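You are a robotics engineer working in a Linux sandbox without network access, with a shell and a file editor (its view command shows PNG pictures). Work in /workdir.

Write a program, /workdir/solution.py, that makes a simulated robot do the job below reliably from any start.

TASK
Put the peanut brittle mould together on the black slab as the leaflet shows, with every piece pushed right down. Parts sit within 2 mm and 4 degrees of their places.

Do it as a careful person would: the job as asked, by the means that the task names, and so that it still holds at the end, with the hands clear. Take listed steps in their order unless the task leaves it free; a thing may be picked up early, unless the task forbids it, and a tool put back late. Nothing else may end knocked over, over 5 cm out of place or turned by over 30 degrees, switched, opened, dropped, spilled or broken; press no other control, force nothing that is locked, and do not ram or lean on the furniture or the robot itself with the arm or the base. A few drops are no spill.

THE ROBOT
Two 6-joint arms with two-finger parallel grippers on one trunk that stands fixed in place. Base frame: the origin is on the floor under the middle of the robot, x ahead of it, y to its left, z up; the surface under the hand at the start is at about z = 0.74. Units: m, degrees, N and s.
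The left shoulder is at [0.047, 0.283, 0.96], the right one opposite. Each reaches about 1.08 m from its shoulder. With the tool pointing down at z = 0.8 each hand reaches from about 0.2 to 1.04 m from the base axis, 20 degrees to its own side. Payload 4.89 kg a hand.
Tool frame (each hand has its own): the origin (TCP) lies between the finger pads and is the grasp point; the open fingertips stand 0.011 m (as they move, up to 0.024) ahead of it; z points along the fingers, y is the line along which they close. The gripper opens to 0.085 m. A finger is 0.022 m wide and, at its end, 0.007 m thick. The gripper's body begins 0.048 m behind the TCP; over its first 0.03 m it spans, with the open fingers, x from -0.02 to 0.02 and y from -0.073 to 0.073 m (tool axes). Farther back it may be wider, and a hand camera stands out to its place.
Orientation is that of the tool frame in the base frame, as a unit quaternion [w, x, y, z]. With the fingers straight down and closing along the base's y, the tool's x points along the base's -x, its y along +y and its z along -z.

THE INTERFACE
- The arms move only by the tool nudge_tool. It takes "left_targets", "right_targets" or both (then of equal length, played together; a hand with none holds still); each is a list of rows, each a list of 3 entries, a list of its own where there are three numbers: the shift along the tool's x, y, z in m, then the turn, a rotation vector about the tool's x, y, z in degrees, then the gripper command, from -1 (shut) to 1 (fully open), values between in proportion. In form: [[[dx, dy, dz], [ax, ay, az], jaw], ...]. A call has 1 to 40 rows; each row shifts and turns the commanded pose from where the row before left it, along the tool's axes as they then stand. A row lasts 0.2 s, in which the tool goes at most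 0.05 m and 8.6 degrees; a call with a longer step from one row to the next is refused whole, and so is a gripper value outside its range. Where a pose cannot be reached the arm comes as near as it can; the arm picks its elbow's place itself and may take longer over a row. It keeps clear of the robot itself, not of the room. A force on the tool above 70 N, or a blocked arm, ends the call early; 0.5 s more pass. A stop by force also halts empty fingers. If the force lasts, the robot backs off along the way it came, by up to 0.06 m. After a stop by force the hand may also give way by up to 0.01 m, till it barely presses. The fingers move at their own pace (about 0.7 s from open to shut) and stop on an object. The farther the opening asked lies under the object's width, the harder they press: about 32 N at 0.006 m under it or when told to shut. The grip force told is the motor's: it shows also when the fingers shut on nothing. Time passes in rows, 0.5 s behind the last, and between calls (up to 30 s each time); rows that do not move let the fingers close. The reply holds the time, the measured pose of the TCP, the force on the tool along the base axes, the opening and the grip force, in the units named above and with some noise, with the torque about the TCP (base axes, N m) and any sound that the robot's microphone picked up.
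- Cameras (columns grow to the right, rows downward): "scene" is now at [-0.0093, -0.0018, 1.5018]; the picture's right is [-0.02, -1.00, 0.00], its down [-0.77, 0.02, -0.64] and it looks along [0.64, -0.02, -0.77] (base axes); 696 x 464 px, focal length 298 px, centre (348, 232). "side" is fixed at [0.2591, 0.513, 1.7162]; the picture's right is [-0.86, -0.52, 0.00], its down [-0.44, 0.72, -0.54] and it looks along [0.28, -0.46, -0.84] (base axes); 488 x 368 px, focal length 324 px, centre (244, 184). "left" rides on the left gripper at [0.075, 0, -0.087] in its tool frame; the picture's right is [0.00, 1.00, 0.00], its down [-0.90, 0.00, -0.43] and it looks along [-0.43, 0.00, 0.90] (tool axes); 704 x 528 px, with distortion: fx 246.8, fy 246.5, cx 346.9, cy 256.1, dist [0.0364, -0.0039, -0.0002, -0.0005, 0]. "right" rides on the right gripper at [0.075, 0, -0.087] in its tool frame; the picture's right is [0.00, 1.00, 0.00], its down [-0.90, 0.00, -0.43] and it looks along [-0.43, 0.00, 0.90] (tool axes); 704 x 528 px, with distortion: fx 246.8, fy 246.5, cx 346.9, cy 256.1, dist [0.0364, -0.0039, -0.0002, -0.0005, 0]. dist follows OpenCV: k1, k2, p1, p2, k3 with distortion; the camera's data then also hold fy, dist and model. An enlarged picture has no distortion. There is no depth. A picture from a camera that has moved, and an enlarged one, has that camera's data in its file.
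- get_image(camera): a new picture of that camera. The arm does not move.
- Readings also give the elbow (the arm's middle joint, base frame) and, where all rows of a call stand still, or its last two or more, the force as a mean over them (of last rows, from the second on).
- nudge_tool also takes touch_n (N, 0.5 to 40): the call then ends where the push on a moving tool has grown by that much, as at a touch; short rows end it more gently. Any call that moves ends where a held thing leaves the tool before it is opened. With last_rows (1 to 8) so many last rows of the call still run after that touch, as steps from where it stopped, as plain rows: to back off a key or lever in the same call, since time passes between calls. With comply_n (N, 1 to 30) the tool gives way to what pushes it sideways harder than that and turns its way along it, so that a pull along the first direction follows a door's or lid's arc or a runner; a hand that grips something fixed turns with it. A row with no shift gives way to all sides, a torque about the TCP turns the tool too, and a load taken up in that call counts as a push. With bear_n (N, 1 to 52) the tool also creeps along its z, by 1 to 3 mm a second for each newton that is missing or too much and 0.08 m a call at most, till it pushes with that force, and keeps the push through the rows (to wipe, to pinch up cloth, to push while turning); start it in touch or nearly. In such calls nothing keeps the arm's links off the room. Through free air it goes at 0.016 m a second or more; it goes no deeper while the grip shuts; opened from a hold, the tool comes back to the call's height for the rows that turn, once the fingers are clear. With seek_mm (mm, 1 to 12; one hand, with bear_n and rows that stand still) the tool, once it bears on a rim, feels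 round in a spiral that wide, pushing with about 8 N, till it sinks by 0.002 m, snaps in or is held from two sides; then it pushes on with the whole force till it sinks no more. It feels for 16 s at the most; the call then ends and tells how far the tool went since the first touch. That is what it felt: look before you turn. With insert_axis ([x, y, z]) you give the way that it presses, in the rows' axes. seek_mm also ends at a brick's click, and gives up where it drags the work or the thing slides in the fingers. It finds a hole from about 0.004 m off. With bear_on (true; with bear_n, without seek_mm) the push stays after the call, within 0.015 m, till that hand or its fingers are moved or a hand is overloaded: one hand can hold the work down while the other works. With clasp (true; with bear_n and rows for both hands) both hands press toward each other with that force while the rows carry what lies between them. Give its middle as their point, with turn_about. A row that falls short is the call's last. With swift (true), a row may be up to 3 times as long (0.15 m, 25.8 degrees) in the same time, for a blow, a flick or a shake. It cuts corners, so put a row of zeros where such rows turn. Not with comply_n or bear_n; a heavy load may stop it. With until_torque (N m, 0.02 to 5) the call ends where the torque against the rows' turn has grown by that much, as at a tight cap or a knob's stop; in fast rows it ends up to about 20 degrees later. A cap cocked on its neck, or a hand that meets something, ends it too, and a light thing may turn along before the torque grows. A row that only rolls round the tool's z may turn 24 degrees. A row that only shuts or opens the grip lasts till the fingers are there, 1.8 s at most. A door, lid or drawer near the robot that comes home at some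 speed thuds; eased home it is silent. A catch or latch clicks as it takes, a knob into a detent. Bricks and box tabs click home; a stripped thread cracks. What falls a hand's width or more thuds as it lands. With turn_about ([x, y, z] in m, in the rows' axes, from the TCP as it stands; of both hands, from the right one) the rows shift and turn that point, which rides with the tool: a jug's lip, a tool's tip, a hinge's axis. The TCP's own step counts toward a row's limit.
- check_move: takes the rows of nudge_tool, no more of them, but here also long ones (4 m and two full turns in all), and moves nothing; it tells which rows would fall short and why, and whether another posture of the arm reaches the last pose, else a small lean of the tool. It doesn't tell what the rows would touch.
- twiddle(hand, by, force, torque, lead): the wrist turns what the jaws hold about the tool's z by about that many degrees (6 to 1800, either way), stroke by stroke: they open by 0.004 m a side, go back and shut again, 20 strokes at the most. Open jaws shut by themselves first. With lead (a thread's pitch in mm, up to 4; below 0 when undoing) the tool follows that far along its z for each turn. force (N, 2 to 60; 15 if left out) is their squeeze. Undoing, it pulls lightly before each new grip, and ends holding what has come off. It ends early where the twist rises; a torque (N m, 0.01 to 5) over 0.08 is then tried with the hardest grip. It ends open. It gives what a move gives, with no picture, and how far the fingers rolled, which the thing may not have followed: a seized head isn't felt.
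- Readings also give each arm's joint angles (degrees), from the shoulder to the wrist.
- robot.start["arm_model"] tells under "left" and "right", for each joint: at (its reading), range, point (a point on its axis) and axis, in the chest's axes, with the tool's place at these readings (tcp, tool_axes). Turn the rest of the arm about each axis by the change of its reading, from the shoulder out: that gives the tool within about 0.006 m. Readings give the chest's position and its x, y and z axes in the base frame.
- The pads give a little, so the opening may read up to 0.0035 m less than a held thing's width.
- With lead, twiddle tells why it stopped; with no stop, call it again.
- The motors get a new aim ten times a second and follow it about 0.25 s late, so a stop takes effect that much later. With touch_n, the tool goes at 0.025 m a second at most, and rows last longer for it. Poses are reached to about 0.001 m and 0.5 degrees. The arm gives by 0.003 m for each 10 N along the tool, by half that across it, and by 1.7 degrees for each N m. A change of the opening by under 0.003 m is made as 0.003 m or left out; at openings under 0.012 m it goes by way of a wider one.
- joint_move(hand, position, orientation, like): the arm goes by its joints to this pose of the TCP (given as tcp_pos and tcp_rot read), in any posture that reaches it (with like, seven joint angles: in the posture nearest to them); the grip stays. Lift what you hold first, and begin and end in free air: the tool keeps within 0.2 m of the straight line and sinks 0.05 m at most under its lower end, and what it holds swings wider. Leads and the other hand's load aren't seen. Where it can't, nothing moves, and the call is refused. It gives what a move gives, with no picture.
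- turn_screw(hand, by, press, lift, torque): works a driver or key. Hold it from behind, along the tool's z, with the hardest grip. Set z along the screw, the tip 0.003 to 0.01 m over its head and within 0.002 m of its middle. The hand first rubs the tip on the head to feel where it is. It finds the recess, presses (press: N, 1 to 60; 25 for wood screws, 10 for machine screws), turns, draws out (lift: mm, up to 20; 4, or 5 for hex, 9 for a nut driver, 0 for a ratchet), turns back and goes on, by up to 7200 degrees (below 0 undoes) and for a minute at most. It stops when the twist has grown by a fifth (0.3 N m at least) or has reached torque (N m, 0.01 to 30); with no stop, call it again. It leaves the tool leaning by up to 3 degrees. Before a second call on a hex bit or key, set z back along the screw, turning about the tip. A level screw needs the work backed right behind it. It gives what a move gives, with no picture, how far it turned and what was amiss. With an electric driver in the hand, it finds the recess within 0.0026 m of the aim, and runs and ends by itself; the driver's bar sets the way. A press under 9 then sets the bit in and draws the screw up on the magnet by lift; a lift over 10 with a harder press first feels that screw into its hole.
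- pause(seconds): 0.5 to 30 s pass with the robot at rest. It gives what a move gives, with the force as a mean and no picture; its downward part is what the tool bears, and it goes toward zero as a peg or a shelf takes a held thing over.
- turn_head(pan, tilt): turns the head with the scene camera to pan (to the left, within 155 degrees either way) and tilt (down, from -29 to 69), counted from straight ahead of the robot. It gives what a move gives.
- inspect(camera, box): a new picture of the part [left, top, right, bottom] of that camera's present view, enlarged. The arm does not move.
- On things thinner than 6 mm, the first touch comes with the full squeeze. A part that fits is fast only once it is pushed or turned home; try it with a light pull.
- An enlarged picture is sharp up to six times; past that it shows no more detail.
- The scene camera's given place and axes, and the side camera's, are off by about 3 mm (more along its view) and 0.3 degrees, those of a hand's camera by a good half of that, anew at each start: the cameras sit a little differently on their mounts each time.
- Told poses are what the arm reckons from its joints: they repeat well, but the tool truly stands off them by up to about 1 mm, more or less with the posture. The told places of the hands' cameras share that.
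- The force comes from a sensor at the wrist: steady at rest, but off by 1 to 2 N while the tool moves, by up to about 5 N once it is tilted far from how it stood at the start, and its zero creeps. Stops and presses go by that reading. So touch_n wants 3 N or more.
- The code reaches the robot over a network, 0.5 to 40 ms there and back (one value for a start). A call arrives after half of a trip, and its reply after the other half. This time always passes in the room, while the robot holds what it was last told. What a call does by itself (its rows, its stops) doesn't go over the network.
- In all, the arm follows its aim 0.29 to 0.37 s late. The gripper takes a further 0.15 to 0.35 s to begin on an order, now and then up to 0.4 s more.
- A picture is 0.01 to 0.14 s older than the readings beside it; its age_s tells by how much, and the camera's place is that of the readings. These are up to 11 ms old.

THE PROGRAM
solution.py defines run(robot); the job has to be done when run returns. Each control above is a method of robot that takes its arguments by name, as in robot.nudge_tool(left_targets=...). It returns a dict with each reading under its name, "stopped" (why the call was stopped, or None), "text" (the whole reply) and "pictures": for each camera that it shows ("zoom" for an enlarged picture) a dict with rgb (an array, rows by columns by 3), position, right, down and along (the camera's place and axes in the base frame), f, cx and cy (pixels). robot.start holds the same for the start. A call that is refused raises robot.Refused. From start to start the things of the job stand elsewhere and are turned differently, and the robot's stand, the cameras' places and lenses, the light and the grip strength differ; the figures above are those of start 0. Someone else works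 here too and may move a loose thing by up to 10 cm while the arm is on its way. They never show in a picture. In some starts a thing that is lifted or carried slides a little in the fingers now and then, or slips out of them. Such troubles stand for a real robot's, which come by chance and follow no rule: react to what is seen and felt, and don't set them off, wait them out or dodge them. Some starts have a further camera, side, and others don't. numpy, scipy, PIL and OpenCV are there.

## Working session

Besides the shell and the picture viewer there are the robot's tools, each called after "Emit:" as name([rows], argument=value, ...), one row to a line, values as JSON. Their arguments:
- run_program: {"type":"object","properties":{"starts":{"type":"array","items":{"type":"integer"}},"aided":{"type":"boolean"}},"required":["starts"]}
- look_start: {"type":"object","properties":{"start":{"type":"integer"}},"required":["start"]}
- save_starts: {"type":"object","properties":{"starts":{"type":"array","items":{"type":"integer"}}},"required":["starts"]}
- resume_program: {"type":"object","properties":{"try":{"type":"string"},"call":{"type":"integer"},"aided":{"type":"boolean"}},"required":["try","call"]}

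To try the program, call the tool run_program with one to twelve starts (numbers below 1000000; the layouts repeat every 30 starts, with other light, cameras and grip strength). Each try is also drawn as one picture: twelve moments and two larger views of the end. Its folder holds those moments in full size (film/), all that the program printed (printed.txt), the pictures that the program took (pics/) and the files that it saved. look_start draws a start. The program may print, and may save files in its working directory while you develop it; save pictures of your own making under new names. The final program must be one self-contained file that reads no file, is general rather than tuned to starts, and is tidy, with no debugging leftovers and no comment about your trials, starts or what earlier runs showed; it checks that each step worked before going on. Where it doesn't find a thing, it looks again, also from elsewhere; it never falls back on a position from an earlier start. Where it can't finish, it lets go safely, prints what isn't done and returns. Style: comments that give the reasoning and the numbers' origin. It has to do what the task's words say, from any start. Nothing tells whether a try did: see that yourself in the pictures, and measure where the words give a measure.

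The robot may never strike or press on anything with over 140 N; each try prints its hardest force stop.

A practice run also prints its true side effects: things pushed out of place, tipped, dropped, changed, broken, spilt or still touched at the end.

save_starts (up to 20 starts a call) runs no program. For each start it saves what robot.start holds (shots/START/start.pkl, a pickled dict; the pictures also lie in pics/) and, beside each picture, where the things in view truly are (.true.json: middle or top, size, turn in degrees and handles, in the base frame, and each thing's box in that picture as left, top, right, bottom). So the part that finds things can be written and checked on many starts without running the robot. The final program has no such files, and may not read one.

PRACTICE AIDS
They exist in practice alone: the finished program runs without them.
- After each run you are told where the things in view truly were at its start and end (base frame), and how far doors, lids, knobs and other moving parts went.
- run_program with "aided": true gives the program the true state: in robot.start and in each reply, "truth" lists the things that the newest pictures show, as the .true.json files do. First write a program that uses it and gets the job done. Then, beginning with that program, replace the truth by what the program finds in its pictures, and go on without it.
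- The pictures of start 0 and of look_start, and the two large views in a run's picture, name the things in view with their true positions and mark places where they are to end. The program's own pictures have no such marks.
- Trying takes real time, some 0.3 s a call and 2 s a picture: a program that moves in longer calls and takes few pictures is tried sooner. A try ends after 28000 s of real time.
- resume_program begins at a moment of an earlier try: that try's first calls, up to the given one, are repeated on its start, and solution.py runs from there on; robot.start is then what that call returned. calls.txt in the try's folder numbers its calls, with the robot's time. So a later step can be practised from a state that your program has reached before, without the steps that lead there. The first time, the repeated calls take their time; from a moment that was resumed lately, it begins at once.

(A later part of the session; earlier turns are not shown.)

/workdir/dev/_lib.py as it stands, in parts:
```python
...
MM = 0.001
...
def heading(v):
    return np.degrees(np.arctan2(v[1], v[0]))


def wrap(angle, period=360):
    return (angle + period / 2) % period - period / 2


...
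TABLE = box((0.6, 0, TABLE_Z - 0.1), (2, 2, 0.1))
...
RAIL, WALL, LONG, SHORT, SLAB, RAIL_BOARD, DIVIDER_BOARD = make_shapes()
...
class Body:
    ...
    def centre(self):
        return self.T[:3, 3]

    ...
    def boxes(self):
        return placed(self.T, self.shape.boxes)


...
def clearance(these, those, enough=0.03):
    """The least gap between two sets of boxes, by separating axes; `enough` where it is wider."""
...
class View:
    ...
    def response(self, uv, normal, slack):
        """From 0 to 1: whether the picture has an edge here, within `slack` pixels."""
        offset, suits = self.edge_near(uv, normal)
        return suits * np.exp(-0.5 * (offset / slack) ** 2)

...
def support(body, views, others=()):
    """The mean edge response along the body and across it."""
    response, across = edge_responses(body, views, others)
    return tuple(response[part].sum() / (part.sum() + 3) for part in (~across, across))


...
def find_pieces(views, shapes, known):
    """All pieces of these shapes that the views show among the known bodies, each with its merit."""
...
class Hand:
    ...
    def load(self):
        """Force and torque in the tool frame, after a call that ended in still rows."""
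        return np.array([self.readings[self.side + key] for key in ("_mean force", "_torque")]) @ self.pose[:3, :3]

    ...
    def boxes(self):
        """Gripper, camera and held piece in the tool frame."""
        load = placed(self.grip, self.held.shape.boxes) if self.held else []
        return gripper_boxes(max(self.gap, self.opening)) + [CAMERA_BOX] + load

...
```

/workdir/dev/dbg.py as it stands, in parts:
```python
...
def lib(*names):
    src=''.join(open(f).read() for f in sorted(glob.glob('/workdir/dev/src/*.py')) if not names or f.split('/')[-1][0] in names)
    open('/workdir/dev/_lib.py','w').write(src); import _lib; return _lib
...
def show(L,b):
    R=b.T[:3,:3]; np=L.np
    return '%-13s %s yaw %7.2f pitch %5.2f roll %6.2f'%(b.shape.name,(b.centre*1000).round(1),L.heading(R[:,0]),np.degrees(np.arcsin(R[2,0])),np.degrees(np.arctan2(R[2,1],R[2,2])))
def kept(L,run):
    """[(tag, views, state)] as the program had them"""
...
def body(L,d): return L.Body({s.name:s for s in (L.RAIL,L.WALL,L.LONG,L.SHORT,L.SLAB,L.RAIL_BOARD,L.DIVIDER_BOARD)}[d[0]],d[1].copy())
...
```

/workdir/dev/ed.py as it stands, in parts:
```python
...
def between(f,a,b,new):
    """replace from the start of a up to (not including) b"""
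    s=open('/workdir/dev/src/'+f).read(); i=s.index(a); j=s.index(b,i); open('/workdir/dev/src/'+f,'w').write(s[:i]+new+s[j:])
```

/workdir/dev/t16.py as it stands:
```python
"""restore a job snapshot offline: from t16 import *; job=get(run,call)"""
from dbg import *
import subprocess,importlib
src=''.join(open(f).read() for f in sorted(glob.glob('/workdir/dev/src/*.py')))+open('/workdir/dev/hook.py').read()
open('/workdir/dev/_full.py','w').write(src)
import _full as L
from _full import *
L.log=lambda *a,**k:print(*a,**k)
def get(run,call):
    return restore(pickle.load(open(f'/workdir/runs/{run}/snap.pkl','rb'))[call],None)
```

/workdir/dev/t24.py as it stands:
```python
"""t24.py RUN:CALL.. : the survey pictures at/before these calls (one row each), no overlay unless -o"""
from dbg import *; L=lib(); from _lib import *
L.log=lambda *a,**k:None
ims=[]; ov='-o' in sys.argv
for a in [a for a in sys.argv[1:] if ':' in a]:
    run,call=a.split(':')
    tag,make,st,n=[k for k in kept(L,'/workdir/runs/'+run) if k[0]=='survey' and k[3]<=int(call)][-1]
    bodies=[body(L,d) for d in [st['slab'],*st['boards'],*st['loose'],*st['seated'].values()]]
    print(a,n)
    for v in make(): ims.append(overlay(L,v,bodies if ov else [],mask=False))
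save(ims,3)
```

```bash
cd /workdir; cat dev/src/e_arm.py dev/src/e_grasp.py; sed -n 1,90p runs/055_start71/log.txt
```

```text
# ----------------------------------------------------------------------------------------- arms

class Chain:
    """An arm's kinematics, to know beforehand which poses and which ways round it can manage."""

    def __init__(self, model, chest):
        used = [i for i, axis in enumerate(model["axis"]) if np.any(axis)]
        self.used = used
        self.y_limit = np.inf  # for the joints' middles, where a wall stands beside the arm
        self.at = np.array(model["at"])[used]
        self.low, self.high = np.array(model["range"])[used].T
        self.points = apply(chest, np.array(model["point"])[used])
        self.axes = unit(np.array(model["axis"])[used]) @ chest[:3, :3].T
        self.tool = chest @ pose(model["tcp"], turn(turn_of(np.array(model["tool_axes"]).T)))

    def forward(self, q):
        """Tool pose, and a point on and the direction of each joint's axis."""
        T, points, axes = np.eye(4), [], []
        for point, axis, angle in zip(self.points, self.axes, q - self.at):
            points.append(apply(T, point))
            axes.append(T[:3, :3] @ axis)
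            R = turn(axis * angle)
            T = T @ pose(point - R @ point, R)
        return T @ self.tool, np.array(points), np.array(axes)

    def solve(self, goal, q):
        """Joint angles for a pose close to that of q, and the room that they leave.

        That is the least of the degrees to a joint's stop and of half the millimetres to y_limit.
        """
        for _ in range(12):
            T, points, axes = self.forward(q)
            error = np.r_[goal[:3, 3] - T[:3, 3], np.radians(turn_of(goal[:3, :3] @ T[:3, :3].T))]
            if np.abs(error).max() < 1e-3:
                return q, min(*(q - self.low), *(self.high - q), *(self.y_limit - points[2:, 1]) / (2 * MM))
            J = np.vstack([np.cross(axes, T[:3, 3] - points).T, axes.T])
            q = q + np.degrees(np.linalg.solve(J.T @ J + 1e-5 * np.eye(6), J.T @ error)).clip(-20, 20)
        return q, -np.inf


def between(A, B, spin, step, step_angle):
    """Poses from A to B on a straight line that starts and ends gently; the yaw changes by spin."""
    a, b = A[:3, :3], B[:3, :3]
    lean_a, lean_b = (turn_of(swing(-Z, R[:, 2])) for R in (a, b))
    rows = max(gap_between(A, B)[0] / step, np.hypot(spin, np.linalg.norm(lean_b - lean_a)) / step_angle)
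    weights = np.ones(int(rows) + 1)
    if rows > 2:
        weights = np.r_[0.3, 0.7, weights[1:], 0.7, 0.3]
    return [pose(A[:3, 3] + t * (B[:3, 3] - A[:3, 3]),
                 turn(lean_a + t * (lean_b - lean_a)) @ turn(Z * (yaw_of(a) + t * spin)) @ DOWN)
            for t in np.cumsum(weights) / weights.sum()]


CAMERA_BOX = box((0.06, 0, -0.11), (0.035, 0.025, 0.025))
FULL_GAP = 0.085


class Hand:
    """One arm with its gripper and camera.  `readings` is shared between the two hands."""

    def __init__(self, robot, side, readings):
        self.robot, self.side, self.readings = robot, side, readings
        self.outward = 1 if side == "left" else -1
        chest = pose(readings["chest position"], np.array(readings["chest axes"]).T)
        self.chain = Chain(readings["arm_model"][side], chest)
        self.opening = FULL_GAP       # as commanded
        self.lens = readings["pictures"][side]
        self.told_mount = inverse(self.pose) @ camera_pose(self.lens)
        self.correction = np.eye(4)   # from the camera's told pose to its true one
        self.cast = 1.0               # the camera's colour cast
        self.held, self.grip = None, None  # the piece in the fingers and its pose in the tool frame

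    @property
    def pose(self):
        w, x, y, z = self.readings[self.side + "_tcp_rot"]
        return pose(self.readings[self.side + "_tcp_pos"], Rotation.from_quat((x, y, z, w)).as_matrix())

    @property
    def joints(self):
        return np.array(self.readings[self.side + "_joint angles"])[self.chain.used]

    @property
    def gap(self):
        return self.readings[self.side + "_finger_gap"]

    @property
    def load(self):
        """Force and torque in the tool frame, after a call that ended in still rows."""
        return np.array([self.readings[self.side + key] for key in ("_mean force", "_torque")]) @ self.pose[:3, :3]

    @property
    def mount(self):
        return self.told_mount @ self.correction

    def boxes(self):
        """Gripper, camera and held piece in the tool frame."""
        load = placed(self.grip, self.held.shape.boxes) if self.held else []
        return gripper_boxes(max(self.gap, self.opening)) + [CAMERA_BOX] + load

    def plan(self, goals, step=0.04, start=None, spare=4):
        """Row poses through the goals and the joint angles at the end; None if the arm can't do it.

        A way keeps `spare` room to the arm's limits, or what it has now, for the small moves at its end.
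        """
        A, q = start or (self.pose, self.joints)
        poses, spare = [], min(spare, self.chain.solve(A, q)[1] - 0.5)
        for B in goals:
            short = wrap(yaw_of(B[:3, :3]) - yaw_of(A[:3, :3]))
            for spin in (short, short - np.copysign(360, short)):  # the wrist has stops at 175
                leg, end = between(A, B, spin, step, 8.0), q
                for T in leg:
                    end, room = self.chain.solve(T, end)
                    if room <= spare:
                        break
                else:
                    break
            else:
                return None
            poses += leg
            A, q = B, end
        return poses, q

    def note(self, reply):
        """Take in a reply; a piece that has left the fingers is trouble."""
        self.readings.update(reply)
        if self.held:
            self.held.T = self.pose @ self.grip
            # A held 3 mm divider reads 2.9 mm.
            if self.gap < 0.4 * width_between_pads(self.held.shape, self.grip) or "left the tool" in (reply["stopped"] or ""):
                piece, self.held = self.held, None
                raise Trouble(f"a {piece.shape.name} slipped out of the fingers", piece.centre)
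        return reply["stopped"]

    def play(self, poses, rest=0, **options):
        """Run the rows that lead through the poses, then `rest` still rows.  Returns why it stopped."""
        jaw = float(np.clip(2 * self.opening / FULL_GAP - 1, -1, 1))
        steps = [inverse(A) @ B for A, B in zip([self.pose] + poses, poses)] + [np.eye(4)] * rest
        rows = [[S[:3, 3].tolist(), turn_of(S[:3, :3]).tolist(), jaw] for S in steps]
        for first in range(0, len(rows), 40):
            stopped = self.note(self.robot.nudge_tool(**{self.side + "_targets": rows[first:first + 40]}, **options))
            if stopped:
                return stopped
        return None

    def move(self, goal, step=0.02, rest=0, **options):
        way = self.plan([goal], step, spare=0)
        if way is None:
            raise Trouble(f"the {self.side} arm cannot reach {goal[:3, 3].round(3)}")
        return self.play(way[0], rest, **options)

    def shift(self, by, **options):
        return self.move(shifted(self.pose, by), **options)

    def feel(self, by, force, step=2 * MM):
        """Go on until something pushes back; the arm's lag adds some 5 N for each mm of a row."""
        rows = int(np.linalg.norm(by) / step) + 1
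        way = [shifted(self.pose, by * (k + 1) / rows) for k in range(rows)]
        stopped = self.play(way, touch_n=force)
        if not stopped and gap_between(way[-1], self.pose)[0] > 2 * MM:
            # It still presses.  Rows count from the commanded pose, so bring that back to the hand.
            self.play([self.pose @ inverse(way[-1]) @ self.pose])
        return stopped

    def set_opening(self, opening):
        self.opening = opening
        self.play([], rest=1)

    def aimed(self, eye, target):
        """The tool pose that puts the camera at `eye`, with the target well clear of the fingers."""
        R = pointing(0, target - eye) @ turn(Y * 9)
        return pose(eye - R @ self.mount[:3, 3], R)

    def picture(self, points=None):
        """An enlarged picture that takes in the points, or the camera's whole view."""
        size = np.array(self.lens["rgb"].shape[1::-1])
        corners = np.array([(0, 0), size])
        if points is not None:
            local = apply(inverse(self.pose @ self.mount), points)
            corners = local[:, :2] / local[:, 2:].clip(0.01) * self.lens["f"] + (self.lens["cx"], self.lens["cy"])
        low = corners.min(0).clip(0, size - 100)
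        high = corners.max(0).clip(low + 100, size)
        return self.robot.inspect(camera=self.side, box=[int(v) for v in (*low, *high)])["pictures"]["zoom"]

    def look(self, points=None, hidden_by=()):
        hidden_by = [*hidden_by, *placed(self.pose, gripper_boxes(self.gap))]
        return View(self.picture(points), self.correction, hidden_by, self.cast)

    def calibrate(self):
        """The camera sits some 2 mm off its told place; the open pads in its picture show how."""
        pads = Body(PADS, self.pose)
        view = View(self.picture(envelope(pads, 0.008).corners))
        self.correction, = fit([(pads, FIXED)], [view], reach=6 * MM, cameras=[(view, (2, 2, 3, 0.05, 0.05, 0.15))])
        log('camera', self.side, (self.correction[:3, 3] / MM).round(1), np.round(support(pads, [view]), 2))
        if min(support(pads, [view])) < 0.45:
            raise Trouble(f"the {self.side} camera does not show the fingers")


# --------------------------------------------------------------------------------------- grasps
# A hold is the tool's pose in a piece's frame, a grip the piece's pose in the tool's frame.

DEEP = 19.5 * MM   # fingertips this far down the piece still stay 8 mm above the slab
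GROUND = 3 * MM    # fingertips planned this close over a piece's lowest edge feel their way down
APART = 45 * MM    # two grippers on one piece: their links are 39 mm wide
# How far from its middle a piece may be held on its way into the mould.  A short divider's
# fingers must pass between the long ones, which leave them 8 mm to either side.
OFF_MIDDLE = {RAIL: 62 * MM, WALL: 22 * MM, LONG: 47 * MM, SHORT: 5 * MM}

Grasp = collections.namedtuple("Grasp", "cost hold opening grounded")


def width_between_pads(shape, grip):
    return 2 * shape.half[np.abs(grip[1, :3]).argmax()]


def hold_on(shape, face, along, camera_side, depth):
    """The hold that comes down on a face, with the fingertips `depth` beyond it."""
    x, z = camera_side * X, -face
    y = np.cross(z, x)
    back = np.abs(face) @ shape.half - depth + fingertip(2 * np.abs(y) @ shape.half)
    return pose(along * X + back * face, np.column_stack([x, y, z]))


def face_held(grip):
    """The face of the piece that looks toward the hand."""
    axis = 1 + np.abs(grip[2, 1:3]).argmax()
    return -np.sign(grip[2, axis]) * np.eye(3)[axis]


def is_top(shape, face):
    return face[2] > 0.5 or (shape is RAIL and face[2] < -0.5)  # a rail is the same either way up


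def ready_for_seat(shape, grip):
    """Held square by its top, near its middle, and with the fingertips some mm short of its foot."""
    along, _, height = np.abs(inverse(grip)[:3, 3])
    return is_top(shape, face_held(grip)) and along < OFF_MIDDLE[shape] and height > 15 * MM and abs(grip[2, 0]) < 0.15


def askew(shape, hold):
    """Whether the pads may fail to turn the piece square: thin edges at over 8 degrees, wood at over 16."""
    return np.abs(hold[:3, 1]).max() < (0.96 if shape.wooden else 0.99)


def squared(grip, axis):
    """The grip once the pads have shut across an axis of the piece: they centre it and turn it square."""
    pinch = grip[:3, 3] - grip[:3, 0] * grip[0, 3] / grip[0, 0]  # where its axis passes the pads
    R = swing(grip[:3, axis] * np.sign(grip[1, axis]), Y)
    return pose(pinch * (1, 0, 1), R) @ pose(-pinch) @ grip


def grounded_hold(piece, along, camera_side):
    """The cost and the hold that go straight down to the ground round a lying piece, however it is tilted."""
    shape, up = piece.shape, unit(piece.T[2, :3] * (0, 1, 1))
    hold = hold_on(shape, up, along, camera_side, 2 * np.abs(up) @ shape.half - GROUND)
    cost = 1 + 6 * askew(shape, hold)
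    if shape.wooden:
        return cost, hold
    # Level fingertips ride up over a 3 mm edge, but their corners bite.  So the wrist leans outward;
    # the corners should miss the slots, and bear only 0.06 N m of the weight's lever.
    out = -camera_side if along < 0 else camera_side
    corner = np.array([out * 11 * MM, 0, fingertip(HEIGHT)])
    hold = hold @ pose(corner - out * 7 * MM * X, turn(-out * 20 * Y)) @ pose(-corner)
    return cost + 3 * any(abs(along - x) < 7 * MM for x in shape.notches) + abs(along) * shape.half[0] / 0.0018, hold


def grasps(piece, hand, racked):
    """All the ways to take a piece from above, the cheapest first."""
    shape, R = piece.shape, piece.T[:3, :3]
    reach = int((shape.half[0] - 0.012) / MM)
    places = [s * MM for s in (0, 10, 20, 27, 35, 46, 56, 72, 90, 110) if s <= reach]
    slacks, options = (16 * MM, 10 * MM, 6 * MM), []  # a thin edge is caught best by a short stroke
    for face, along, camera_side in itertools.product((Y, -Y, Z, -Z), {*places, *(-s for s in places)}, (1, -1)):
        if (R @ face)[2] < 0.6:
            continue
        yaw = abs(yaw_of(R @ hold_on(shape, face, 0, camera_side, 0)[:3, :3]))
        best = 27 * MM * camera_side * (shape is LONG)  # there the camera still sees its end
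        cost = 3 * (1 - (R @ face)[2]) + (yaw / 180) ** 3 + abs(along - best) / 0.06
        if is_top(shape, face):
            cost += 8 * (abs(along) > OFF_MIDDLE[shape] - MM)  # two handovers to mend that
        elif abs(face[1]):
            cost += 4 + max(APART - abs(along), 0) / 0.02 + 8 * (APART - abs(along) > OFF_MIDDLE[shape] - MM)
            # With its top toward the other hand the wrist needn't go to its stop for the handover.
            cost += 0.9 * (shape is not RAIL and camera_side * face[1] * hand.outward < 0)
        else:
            cost += 8
        width, pivot = 2 * shape.half[2 if face[1] else 1], pose(along * X)
        # Wood is turned square by the pads, so the hand may lean; a rack would jam, and come along.
        leans = (0, -5, 5, -10, 10, -15, 15) if shape.wooden and not racked else (0,)
        depths = (DEEP, 15 * MM) + (8 * MM, 5 * MM) * int(abs(face[1]))
        holds = [((DEEP - depth) / 0.02 + (lean / 9) ** 2,
                  pivot @ pose(R=turn(X * lean)) @ inverse(pivot) @ hold_on(shape, face, along, camera_side, depth), False)
                 for depth in depths for lean in leans]
        if face[1] and (R @ face)[2] > 0.71:
            holds.append((*grounded_hold(piece, along, camera_side), True))
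        options += [Grasp(cost + extra + 0.006 / slack, hold, width + slack, grounded)
                    for extra, hold, grounded in holds for slack in slacks[grounded and not shape.wooden:]]
    return sorted(options, key=lambda grasp: grasp.cost)
[1] camera left [ 0.9 -0.3  0.3] [0.86 0.89]
[2] camera right [ 1.3 -2.9  0.1] [0.88 0.81]
[5] slab slab          [653.9 101.  749. ] yaw  -90.26 pitch -0.00 roll  -0.00 [0.84 0.61]
[7] room 0.175 0.58
[10] slab slab          [654.9  99.8 749. ] yaw  -90.23 pitch  0.00 roll  -0.00 [0.88 0.8 ]
[16] board rail board    [ 611.5 -254.9  745. ] yaw  179.93 pitch -0.00 roll   0.00 [0.33 0.36]
[16] board divider board [ 626.8 -244.6  745. ] yaw  -90.07 pitch  0.00 roll   0.00 [0.77 0.75]
[16]    found end wall      [ 748.7 -245.7  755.4] yaw  -82.84 pitch -0.61 roll   1.12 8.6
[16]    found end wall      [ 541.6 -415.8  744.7] yaw   15.59 pitch  0.34 roll  90.06 7.6
[16]    found short divider [ 626.6 -280.3  764.7] yaw   -0.11 pitch -0.09 roll   0.34 6.8
[16]    found short divider [ 626.7 -241.4  764. ] yaw   -0.09 pitch  0.25 roll   0.37 6.8
[16]    found short divider [ 627.  -163.5  764.3] yaw   -0.00 pitch -0.04 roll   1.21 6.5
[16]    found short divider [ 626.9 -202.9  764. ] yaw   -0.07 pitch -0.06 roll  -1.22 5.5
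[16]    found short divider [ 627.1 -124.6  763.7] yaw   -0.06 pitch  0.18 roll   0.75 4.9
[23] board rail board    [647.8 379.8 745. ] yaw  -87.48 pitch -0.00 roll   0.00 [0.75 0.73]
[23]    found rail          [647.  397.7 762. ] yaw    2.54 pitch  0.11 roll   0.11 8.6
[23]    found long divider  [651.2 305.2 761.2] yaw    2.58 pitch  0.06 roll  -0.15 7.2
[23]    found rail          [654.2 505.8 759. ] yaw   18.77 pitch -2.31 roll 174.27 6.0
[23] choose left rail          [647.  397.7 762. ] yaw    2.54 pitch  0.11 roll   0.11 cost 3.4 hold [ 0.  0. 19.] [ 0.  0. -1.] 0.036 False
[25]    measure [25] rail          [647.4 397.5 762.8] yaw    2.51 pitch -0.05 roll   0.02 moved [ 0.4 -0.2  0.8] [0.66 0.52 0.95]
[27]    measure [27] rail          [647.4 395.8 762.8] yaw    1.53 pitch -0.08 roll   0.06 moved [-0.  -1.7 -0.1] [0.22 0.03 0.  ]
[27] TROUBLE the rail is not where it was
[36]    gone long divider  [651.9 305.3 761.3] yaw    2.46 pitch -0.18 roll  -0.46 0.0
[36]    found rail          [678.2 416.8 762. ] yaw -178.37 pitch -0.07 roll -179.85 8.9
[36]    found long divider  [649.5 349.6 761.8] yaw -177.43 pitch -0.33 roll  -0.10 5.5
[36]    found long divider  [651.6 305.3 761.4] yaw -177.52 pitch  0.10 roll -179.58 4.2
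[36]    found long divider  [648.5 308.6 770.4] yaw    2.53 pitch  0.15 roll  -0.37 3.4
[36] choose left rail          [654.6 505.8 758.8] yaw   18.70 pitch -2.17 roll 173.30 cost 4.5 hold [  0.   0. -19.] [0. 0. 1.] 0.036 False
[38]    measure [38] rail          [653.6 505.8 759.3] yaw   18.65 pitch -2.60 roll 173.22 moved [-0.9 -0.2 -0.5] [0.59 0.32 0.95]
[40]    measure [40] rail          [654.1 505.9 759.5] yaw   18.67 pitch -2.58 roll 173.19 moved [ 0.5  0.1 -0.1] [0.58 0.25 0.95]
[43]    shut 0.02 [ 0.0006 -0.0006  0.0183]
[44]    weight [-0.6 -0.1  1.3]
[46]    line up: arm [-0.55 -0.44 -2.  ] [ 0.03 -0.04  0.03] met 0.64
[46]       in hand [ 4.82 -1.19  0.86] [ 0.   -0.05  0.04] [0.61 0.01]
[49]    landed [  5.1   0.4 -17.2] [ 0.04 -0.37  0.08] true [16, 44] 
[53]    enter [ 2.5  0.3 -1.9] [ 1.4 -2.3 -8.8] -0.9 true [18, 46] 
[54]    enter [ 2.5  0.1 -1.8] [-0.5  0.4 -8.5] -0.0 true [18, 46] 
[55]    enter [ 3.5  0.  -0.1] [-0.8 -0.6 -5.1] -0.3 true [16, 44] 
[56]    enter [ 3.8 -0.1  3.8] [-6.8  3.2  3.4] 0.8 true [11, 42] 
[57]    pushed to 3.5 [-2.2, 7.5, 14.8] true [0, 28] 
[58]    pushed to 3.5 [-1.9, 7.6, 15.2] true [0, 28] 
[59]    pushed to 3.3 [-2.0, 7.3, 14.8] true [0, 28] 
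[65]    pressed 0 -0.8 -0.8
[68] mould [0.89 0.88] r(0.5 0.0|0.62)
[68]    TRUE [0.653, 0.099] r0(1 0 0 t0)
[68] choose left rail          [678.2 416.8 762. ] yaw -178.37 pitch -0.07 roll -179.85 cost 8.5 hold [  0.   0. -19.] [0. 0. 1.] 0.036 False
[70]    measure [70] rail          [677.7 416.7 762.8] yaw -178.39 pitch  0.08 roll -179.75 moved [ 0.4 -0.1 -0.7] [0.67 0.55 0.95]
[72]    measure [72] rail          [677.7 416.6 763. ] yaw -178.38 pitch -0.04 roll -179.75 moved [ 0.  -0.1 -0.2] [0.65 0.53 0.95]
[75]    shut 0.02 [0.0006 0.0006 0.0185]
[76]    weight [0.1 0.  1.5]
[78]    line up: arm [-0.07 -1.1  -0.13] [-0.04  0.   -0.01] met 0.73
[78]       in hand [0.12 1.   0.86] [-0.   -0.01 -0.06] [0.77 0.68]
[81]    landed [  6.8  -0.1 -19.9] [0.08 0.16 0.12] true [20, 48] 
[85]    enter [ 0.3 -0.3  2.4] [-0.3 -0.1 -0.8] -0.7 true [18, 46] 
[86]    pushed to -0.5 [-1.1, -2.0, 8.6] true [0, 28] 
[91]       STOP t 218.2 stopped in row 9 (left hand): the force on the tool passed its limit at 70 N (the readings are from after the 
[91]    pressed 1 -0.7 -0.3
[94] mould [0.86 0.87] r(0.4 0.0|0.63) r(0.5 0.0|0.80)
[94]    TRUE [0.653, 0.099] r0(1 0 0 t0) r1(0 0 0 t0)
[94] choose right end wall      [ 748.7 -245.7  755.4] yaw  -82.84 pitch -0.61 roll   1.12 cost 4.1 hold [ 0.  0. 19.] [ 0.  0. -1.] 0.026 False
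[97]    measure [97] end wall      [ 748.5 -245.6  754.1] yaw  -83.08 pitch -0.14 roll   1.29 moved [-0.1 -0.3 -1.3] [0.82 0.53 0.95]
[99]    measure [99] end wall      [ 748.3 -245.6  753.9] yaw  -83.10 pitch  0.05 roll   1.29 moved [-0.  -0.2 -0.3] [0.82 0.54 0.95]
[102]    shut 0.0099 [-0.0002 -0.0004  0.0185]
[103]    weight [ 0.1 -0.   0.9]
[105]    line up: arm [-1.57 -1.48 -0.27] [-0.01  0.02  0.1 ] met 0.67
[105]       in hand [-0.03 -0.03 -1.01] [ 0.    0.01 -0.03] [0.81 0.53]
[108]    landed [ -0.6   6.4 -27.3] [-0.36 -0.09 -0.14] true [28, 56] 
[112]    enter [-0.7 -0.1  0.9] [ 0.8 -0.3 -3.5] -4.1 true [26, 56] 
[113]    enter [ 1.6 -0.3  1.4] [ 0.7 -0.9 -4. ] -4.2 true [25, 56] 
[114]    enter [ 2.3 -1.   1.2] [-2.6 -1.8 -4.2] -3.1 true [26, 56] 
[115]    enter [ 1.6 -0.8  1.4] [ 0.3 -0.8 -2.9] -5.4 true [25, 56] 
[116]    enter [-0.4 -0.9  1.7] [ 0.2 -0.8 -2.8] -2.6 true [25, 56] 
[117]    enter [-1.6 -0.6  1.9] [ 3.2 -0.6 -2.5] -3.8 true [25, 56] 
[118]    enter [-3.2 -1.1  2. ] [ 3.7 -0.3 -3. ] -1.7 true [25, 56] g2:29 
[119]    enter [-1.7 -1.4  1.9] [-0.6  0.  -2.5] -2.6 true [25, 56] 
[120]    enter [-0.9 -1.8  2.2] [-3.5  0.8 -3. ] -1.2 true [24, 56] 
[121]    enter [ 0.7 -1.7  2.1] [-4.5  0.9 -1.3] 2.9 true [24, 56] 
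[126]    pushed to 7.3 [0.3, -1.3, 21.6] true [19, 56] 
[127]    pushed to 7.2 [-1.3, -2.8, 22.1] true [19, 56] 
[128]    pushed to 7.0 [-1.6, -3.5, 22.5] true [19, 56] 
[132]       STOP t 319.0 stopped in row 5 (right hand): the held thing left the tool; the commanded pose is now the measured one
[132] TROUBLE the right arm did not get there: stopped in row 5 (right hand): the held thing left the tool; the commanded pose is now the measured one
[135] choose right end wall      [ 541.6 -415.8  744.7] yaw   15.59 pitch  0.34 roll  90.06 cost 11.0 hold [-46.  21.   0.] [ 0. -1.  0.] 0.044 False
[137]    measure [137] end wall      [ 541.4 -416.4  744.2] yaw   15.58 pitch  0.62 roll  90.07 moved [-0.4 -0.5  0.5] [0.84 0.7  0.95]
[139]    measure [139] end wall      [ 541.1 -416.5  744.2] yaw   15.56 pitch  0.59 roll  90.07 moved [-0.3 -0.   0.1] [0.82 0.74 0.95]
[142]    shut 0.0281 [-0.0459 -0.0002  0.0205]
[143]    weight [0.  0.2 1. ]
[143] hand over right [0. 1. 0.] -0.046 yaws -180 0
[146]    measure [146] end wall      [528.7  98.9 835.1] yaw -179.43 pitch -1.63 roll  45.57 moved [-1.7 -0.8 -3.1] [0.76 0.68 0.93]
[148]    measure [148] end wall      [529.   99.  835.1] yaw -179.51 pitch -1.59 roll  45.57 moved [-0.2 -0.   0. ] [0.76 0.51 0.92]
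```

```bash
cd /workdir/dev; cp -r src src_bak_ctx13; cat ed.py; cat t25.py; cat t21.py; cat > t34.py <<'E'
"""t34.py RUN:CALL x y : candidates near a place in a recorded survey"""
from dbg import *; L=lib(); from _lib import *
L.log=lambda *a,**k:None
run,call=sys.argv[1].split(':'); at=np.array([float(a) for a in sys.argv[2:4]])
K=kept(L,'/workdir/runs/'+run); boards=next(k[2]['boards'] for k in K if len(k[2]['boards'])==2)
tag,make,st,n=[k for k in K if k[0]=='survey' and k[3]<=int(call)][-1]
known=[body(L,d) for d in [st['slab'],*boards,*st['seated'].values()]]
views=make(); m0=L.merit
def m(b,v,o):
    r=m0(b,v,o)
    if np.linalg.norm(b.centre[:2]-at)<.03: print('  cand',show(L,b),round(r,2),np.round(support(b,v,o),2),round(clearance(b.boxes(),[TABLE]+[p for k in o for p in k.boxes()])/MM,1))
    return r
L.merit=m
for b in L.find_pieces(views,[RAIL,LONG,WALL,SHORT],known): print(show(L,b),round(b.merit,2))
E
python3 t34.py 055_start71:23 .654 .505; python3 t24.py 055_start71:23
```

```text
def sub(f,a,b,n=1):
    s=open('/workdir/dev/src/'+f).read(); assert s.count(a)>=1,(f,a); open('/workdir/dev/src/'+f,'w').write(s.replace(a,b,n))
def between(f,a,b,new):
    """replace from the start of a up to (not including) b"""
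    s=open('/workdir/dev/src/'+f).read(); i=s.index(a); j=s.index(b,i); open('/workdir/dev/src/'+f,'w').write(s[:i]+new+s[j:])
"""t25.py RUN a b name : surveys in a range: merit of the true pose of the fallen piece, and what find_pieces finds"""
from dbg import *; L=lib(); from _lib import *
L.log=lambda *a,**k:None
run,a,b,name=sys.argv[1:5]; shape={'s':SHORT,'l':LONG}[name]
c=pickle.load(open(f'/workdir/runs/{run}/calls.pkl','rb')); ims=[]
for tag,make,st,n in kept(L,'/workdir/runs/'+run):
    if tag!='survey' or not int(a)<=n<=int(b): continue
    T=[t for k in range(n-6,n+1) for t in c[k][2].get('truth',[]) if t['name'].endswith(shape.name) and t['centre'][2]<.755]
    if not T: continue
    t=T[-1]; views=make(); known=[body(L,d) for d in [st['slab'],*st['boards'],*st['seated'].values(),*[d for d in st['loose'] if d[1][2,3]>.755]]]
    seen=[bool(v.at(v.free,v.project(np.array(t['centre']))[0])) for v in views]
    if sum(seen)<2: continue
    rest=[unexplained(v,known) for v in views]
    P=[Body(shape,pose(t['centre'],turn(Z*t['yaw'])@turn(X*r))) for r in (t['tilt'],-t['tilt'],180-t['tilt'],t['tilt']-180)]
    for p in P: fit([(p,(1,1,1,2,.5,.5))],rest,known); p.merit=merit(p,rest,known)
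    p=max(P,key=lambda p:p.merit); lines=lines_in_space(rest)
    print(n,seen,'true merit %.1f (raw %.1f)'%(p.merit,merit(p,views,known)),'pts',len(edge_responses(p,rest,known)[0]),np.round(support(p,rest,known),2),'mat %.2f'%material(p,rest,known),'lines',[i for i,l in enumerate(lines) if on_body(l,p)][:4],len(lines),[show(L,q)[14:]+' %.1f'%q.merit for q in find_pieces(views,[shape],known)])
    if len(ims)<6 and '-p' in sys.argv: ims+=[overlay(L,v,[p],others=known+[p],mask=False) for v in views]
if ims: save(ims,3)
"""t21.py RUN CALL.. : what pick would do at these snapshots"""
from t16 import *
for a in sys.argv[1:]:
    run,call=a.split(':'); job=get(run,int(call)); seat=job.next_seat(); t=time.time()
    pieces=sorted((p for p in job.loose if p.shape is seat.shape),key=lambda p:np.linalg.norm(p.centre-job.slab.centre))
    way=[p for p in pieces if clearance(p.boxes(),[(job.slab.T,SLAB.half+(0,0,.1))])<0]
    print('==',a,end=' '); c=job.choose(way or pieces,seat)
    if c is None and pieces:
        for p in itertools.islice(job.drags(job.loose.pop(job.loose.index((way or pieces)[0]))),0,6,2): print('   drag',(p[0][:3,3]*1e3).round(),round(yaw_of(p[0][:3,:3])),(p[1]*1e3).round())
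    print('   %.1fs'%(time.time()-t))
  cand rail          [654.8 506.3 757.1] yaw   18.53 pitch -1.41 roll -78.64 0.0 [0.53 0.41] -4.1
  cand rail          [654.2 505.8 759. ] yaw   18.77 pitch -2.31 roll 174.27 5.97 [0.51 0.21] -1.8
  cand rail          [653.5 507.3 758.2] yaw   18.67 pitch -2.02 roll  -0.22 0.0 [0.52 0.43] -3.2
  cand rail          [654.3 505.8 759. ] yaw   18.77 pitch -2.32 roll 174.27 5.97 [0.51 0.21] -1.8
  cand rail          [653.5 507.3 758.2] yaw   18.67 pitch -2.02 roll  -0.22 0.0 [0.52 0.43] -3.2
  cand rail          [653.5 507.4 758.2] yaw   18.67 pitch -2.01 roll  -0.21 0.0 [0.52 0.43] -3.2
  cand rail          [653.6 507.3 758.5] yaw   18.65 pitch -2.03 roll -179.97 4.77 [0.44 0.22] -2.9
  cand rail          [653.5 507.4 758.2] yaw   18.67 pitch -2.01 roll  -0.21 0.0 [0.52 0.43] -3.2
  cand rail          [653.5 507.3 758.2] yaw   18.67 pitch -2.02 roll  -0.22 0.0 [0.52 0.43] -3.2
  cand rail          [653.6 509.5 754.5] yaw   19.48 pitch  3.90 roll -91.44 0.0 [0.29 0.23] -15.1
  cand rail          [647.9 506.7 744.7] yaw   18.23 pitch  1.02 roll -79.22 0.0 [0.44 0.26] -14.2
  cand long divider  [662.4 496.9 764.3] yaw   18.69 pitch -1.94 roll  -0.28 0.21 [0.44 0.16] 2.1
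  cand long divider  [682.8 503.9 763.1] yaw   18.86 pitch -2.27 roll 179.60 0.27 [0.41 0.15] 2.0
  cand rail          [647.7 506.8 744.4] yaw   18.28 pitch  0.91 roll -79.20 0.0 [0.45 0.25] -14.2
  cand long divider  [663.8 497.4 764.2] yaw   18.71 pitch -2.03 roll  -0.28 0.23 [0.44 0.16] 2.1
  cand long divider  [683.7 504.2 763. ] yaw   18.88 pitch -2.31 roll 179.60 0.22 [0.41 0.14] 2.0
  cand rail          [654.2 508.2 749.3] yaw   18.70 pitch  4.46 roll -90.52 0.0 [0.32 0.16] -13.8
  cand rail          [653.6 509.5 754.4] yaw   19.47 pitch  3.97 roll -91.43 0.0 [0.29 0.23] -15.4
  cand rail          [653.1 510.6 765.9] yaw   18.81 pitch -3.16 roll -90.20 0.57 [0.32 0.24] 8.2
  cand rail          [647.9 506.8 744.4] yaw   18.31 pitch  0.80 roll -79.20 0.0 [0.45 0.25] -14.5
  cand rail          [636.5 497.9 790.6] yaw   18.73 pitch -1.84 roll -91.75 0.44 [0.34 0.12] 30.0
rail          [647.  397.7 762. ] yaw    2.54 pitch  0.11 roll   0.11 8.57
long divider  [651.2 305.2 761.2] yaw    2.58 pitch  0.06 roll  -0.15 7.17
rail          [654.2 505.8 759. ] yaw   18.77 pitch -2.31 roll 174.27 5.97
055_start71:23 23
```

View /workdir/pics/m0.png

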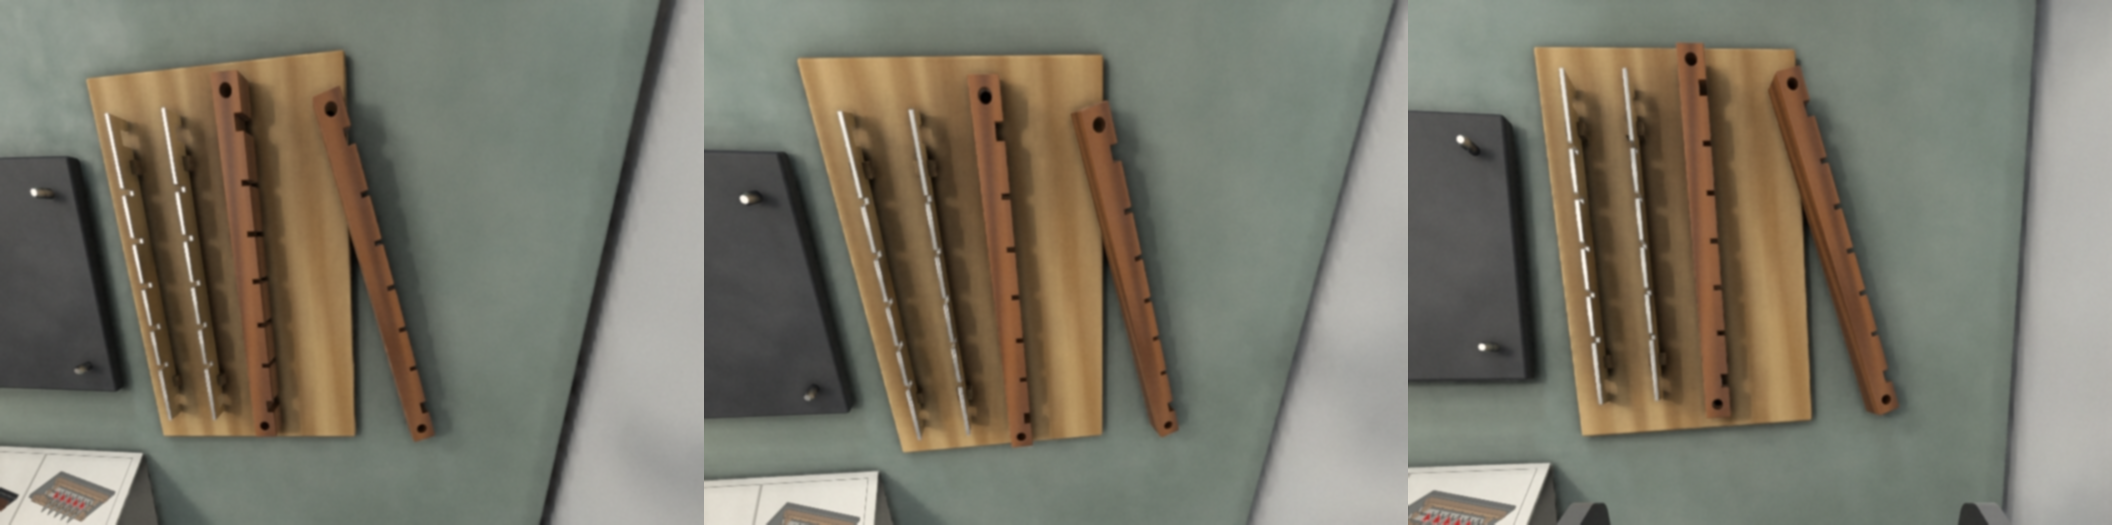

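```bash
cd /workdir/dev; python3 - <<'E'
import pickle,numpy as np
R=pickle.load(open('/tmp/t33.pkl','rb'))
for s in 'rels':
    A=np.array([r[3:] for r in R if r[2]==s]); print(s,len(A),'right',np.sort(A[:,2])[:8],'flipped',np.sort(A[:,5])[-8:])
E
python3 - <<'E'
from ed import *
between('d_find.py','    if gap < -3 * MM or (response','    if roll > 135','''    tall = 2 * np.abs(body.T[2, 1:3]) @ body.shape.half[1:]  # sunk deeper than that, it is a shadow
    if gap < -tall or (response[~across] - 0.2).sum() <= 0 or (response[across] - 0.08).sum() <= 0:
        return 0.0
    roll = abs(heading(body.T[2, 2:0:-1]))
    # Heights are seen to within 3 mm or so.
    rests = np.interp(gap / MM, (-6, -3.5, 2.5, 4), (0, 1, 1, 0.7)) * np.interp(abs(wrap(roll, 90)), (3, 15), (1, 0.82))
''')
E
python3 t34.py 055_start71:23 .654 .505 | tail -4;  python3 t34.py 055_start71:36 .650 .305; python3 t26.py v3 053
```

```text
r 47 right [0.01 0.4  0.47 0.47 0.51 0.51 0.51 0.51] flipped [0.02 0.02 0.03 0.03 0.03 0.03 0.04 0.56]
e 46 right [0.32 0.34 0.34 0.35 0.36 0.37 0.39 0.39] flipped [0.54 0.54 0.55 0.56 0.56 0.59 0.61 0.64]
l 43 right [0.01 0.14 0.14 0.15 0.17 0.17 0.17 0.17] flipped [0.12 0.14 0.17 0.19 0.2  0.45 0.49 0.55]
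s 103 right [0.34 0.37 0.43 0.45 0.46 0.46 0.47 0.47] flipped [0.51 0.51 0.53 0.53 0.56 0.59 0.65 0.71]
rail          [647.  397.7 762. ] yaw    2.54 pitch  0.11 roll   0.11 8.57
rail          [653.5 507.3 758.2] yaw   18.67 pitch -2.02 roll  -0.22 8.33
long divider  [651.2 305.2 761.2] yaw    2.58 pitch  0.06 roll  -0.15 7.17
long divider  [649.4 349.5 761.3] yaw    2.61 pitch  0.38 roll   0.36 5.51
  cand long divider  [651.9 305.3 761.3] yaw -177.54 pitch  0.19 roll   0.40 7.0 [0.66 0.29] -3.1
  cand long divider  [651.6 305.3 761.4] yaw -177.52 pitch  0.10 roll -179.58 4.16 [0.64 0.09] -2.9
  cand long divider  [651.5 300.7 762.7] yaw -177.48 pitch -0.29 roll  20.26 3.83 [0.53 0.21] -2.8
  cand long divider  [651.4 300.8 762.8] yaw -177.44 pitch -0.30 roll -160.03 3.05 [0.55 0.22] -2.8
  cand long divider  [648.5 308.6 770.4] yaw    2.53 pitch  0.15 roll  -0.37 3.37 [0.55 0.18] -2.3
  cand long divider  [652.2 307.2 766.6] yaw    3.65 pitch  3.05 roll 179.24 0.0 [0.53 0.07] -3.9
  cand long divider  [648.3 303.8 771.4] yaw    2.65 pitch  0.37 roll 159.38 1.44 [0.52 0.21] -2.6
  cand long divider  [647.3 303.6 771. ] yaw    2.73 pitch  0.64 roll -20.82 1.63 [0.54 0.16] -2.6
  cand long divider  [648.5 308.6 770.4] yaw -177.47 pitch -0.15 roll   0.37 3.36 [0.55 0.18] -2.3
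  cand long divider  [652.2 307.2 766.6] yaw -176.35 pitch -3.05 roll -179.24 0.0 [0.53 0.07] -3.9
  cand long divider  [651.9 305.3 761.3] yaw -177.54 pitch  0.19 roll   0.40 7.0 [0.66 0.29] -3.1
  cand long divider  [651.6 305.3 761.4] yaw -177.52 pitch  0.10 roll -179.58 4.16 [0.64 0.09] -2.9
  cand long divider  [651.9 305.3 761.3] yaw -177.54 pitch  0.19 roll   0.40 7.0 [0.66 0.29] -3.1
  cand long divider  [658.8 305.6 761.3] yaw -177.52 pitch  0.09 roll -179.48 2.67 [0.57 0.09] -2.9
  cand long divider  [645.1 304.1 772.5] yaw    2.29 pitch -0.58 roll 159.46 1.07 [0.54 0.21] -2.6
  cand long divider  [653.8 303.9 771.2] yaw    2.73 pitch  0.67 roll -20.75 1.43 [0.52 0.15] -2.6
rail          [654.5 505.9 758.8] yaw   18.69 pitch -2.13 roll  -6.09 11.87
rail          [678.2 416.8 762. ] yaw -178.37 pitch -0.07 roll -179.85 8.91
long divider  [651.9 305.3 761.3] yaw -177.54 pitch  0.19 roll   0.40 7.0
long divider  [649.5 349.6 761.8] yaw -177.43 pitch -0.33 roll  -0.10 5.52
long divider  [648.5 308.6 770.4] yaw    2.53 pitch  0.15 roll  -0.37 3.37
153 surveys, cpu 4.0 true 232
2 missed 22 false 33
2.5 missed 24 false 18
3 missed 25 false 11
3.3 missed 26 false 7
3.7 missed 30 false 5
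4 missed 34 false 4
4.5 missed 51 false 1
5 missed 68 false 1
```

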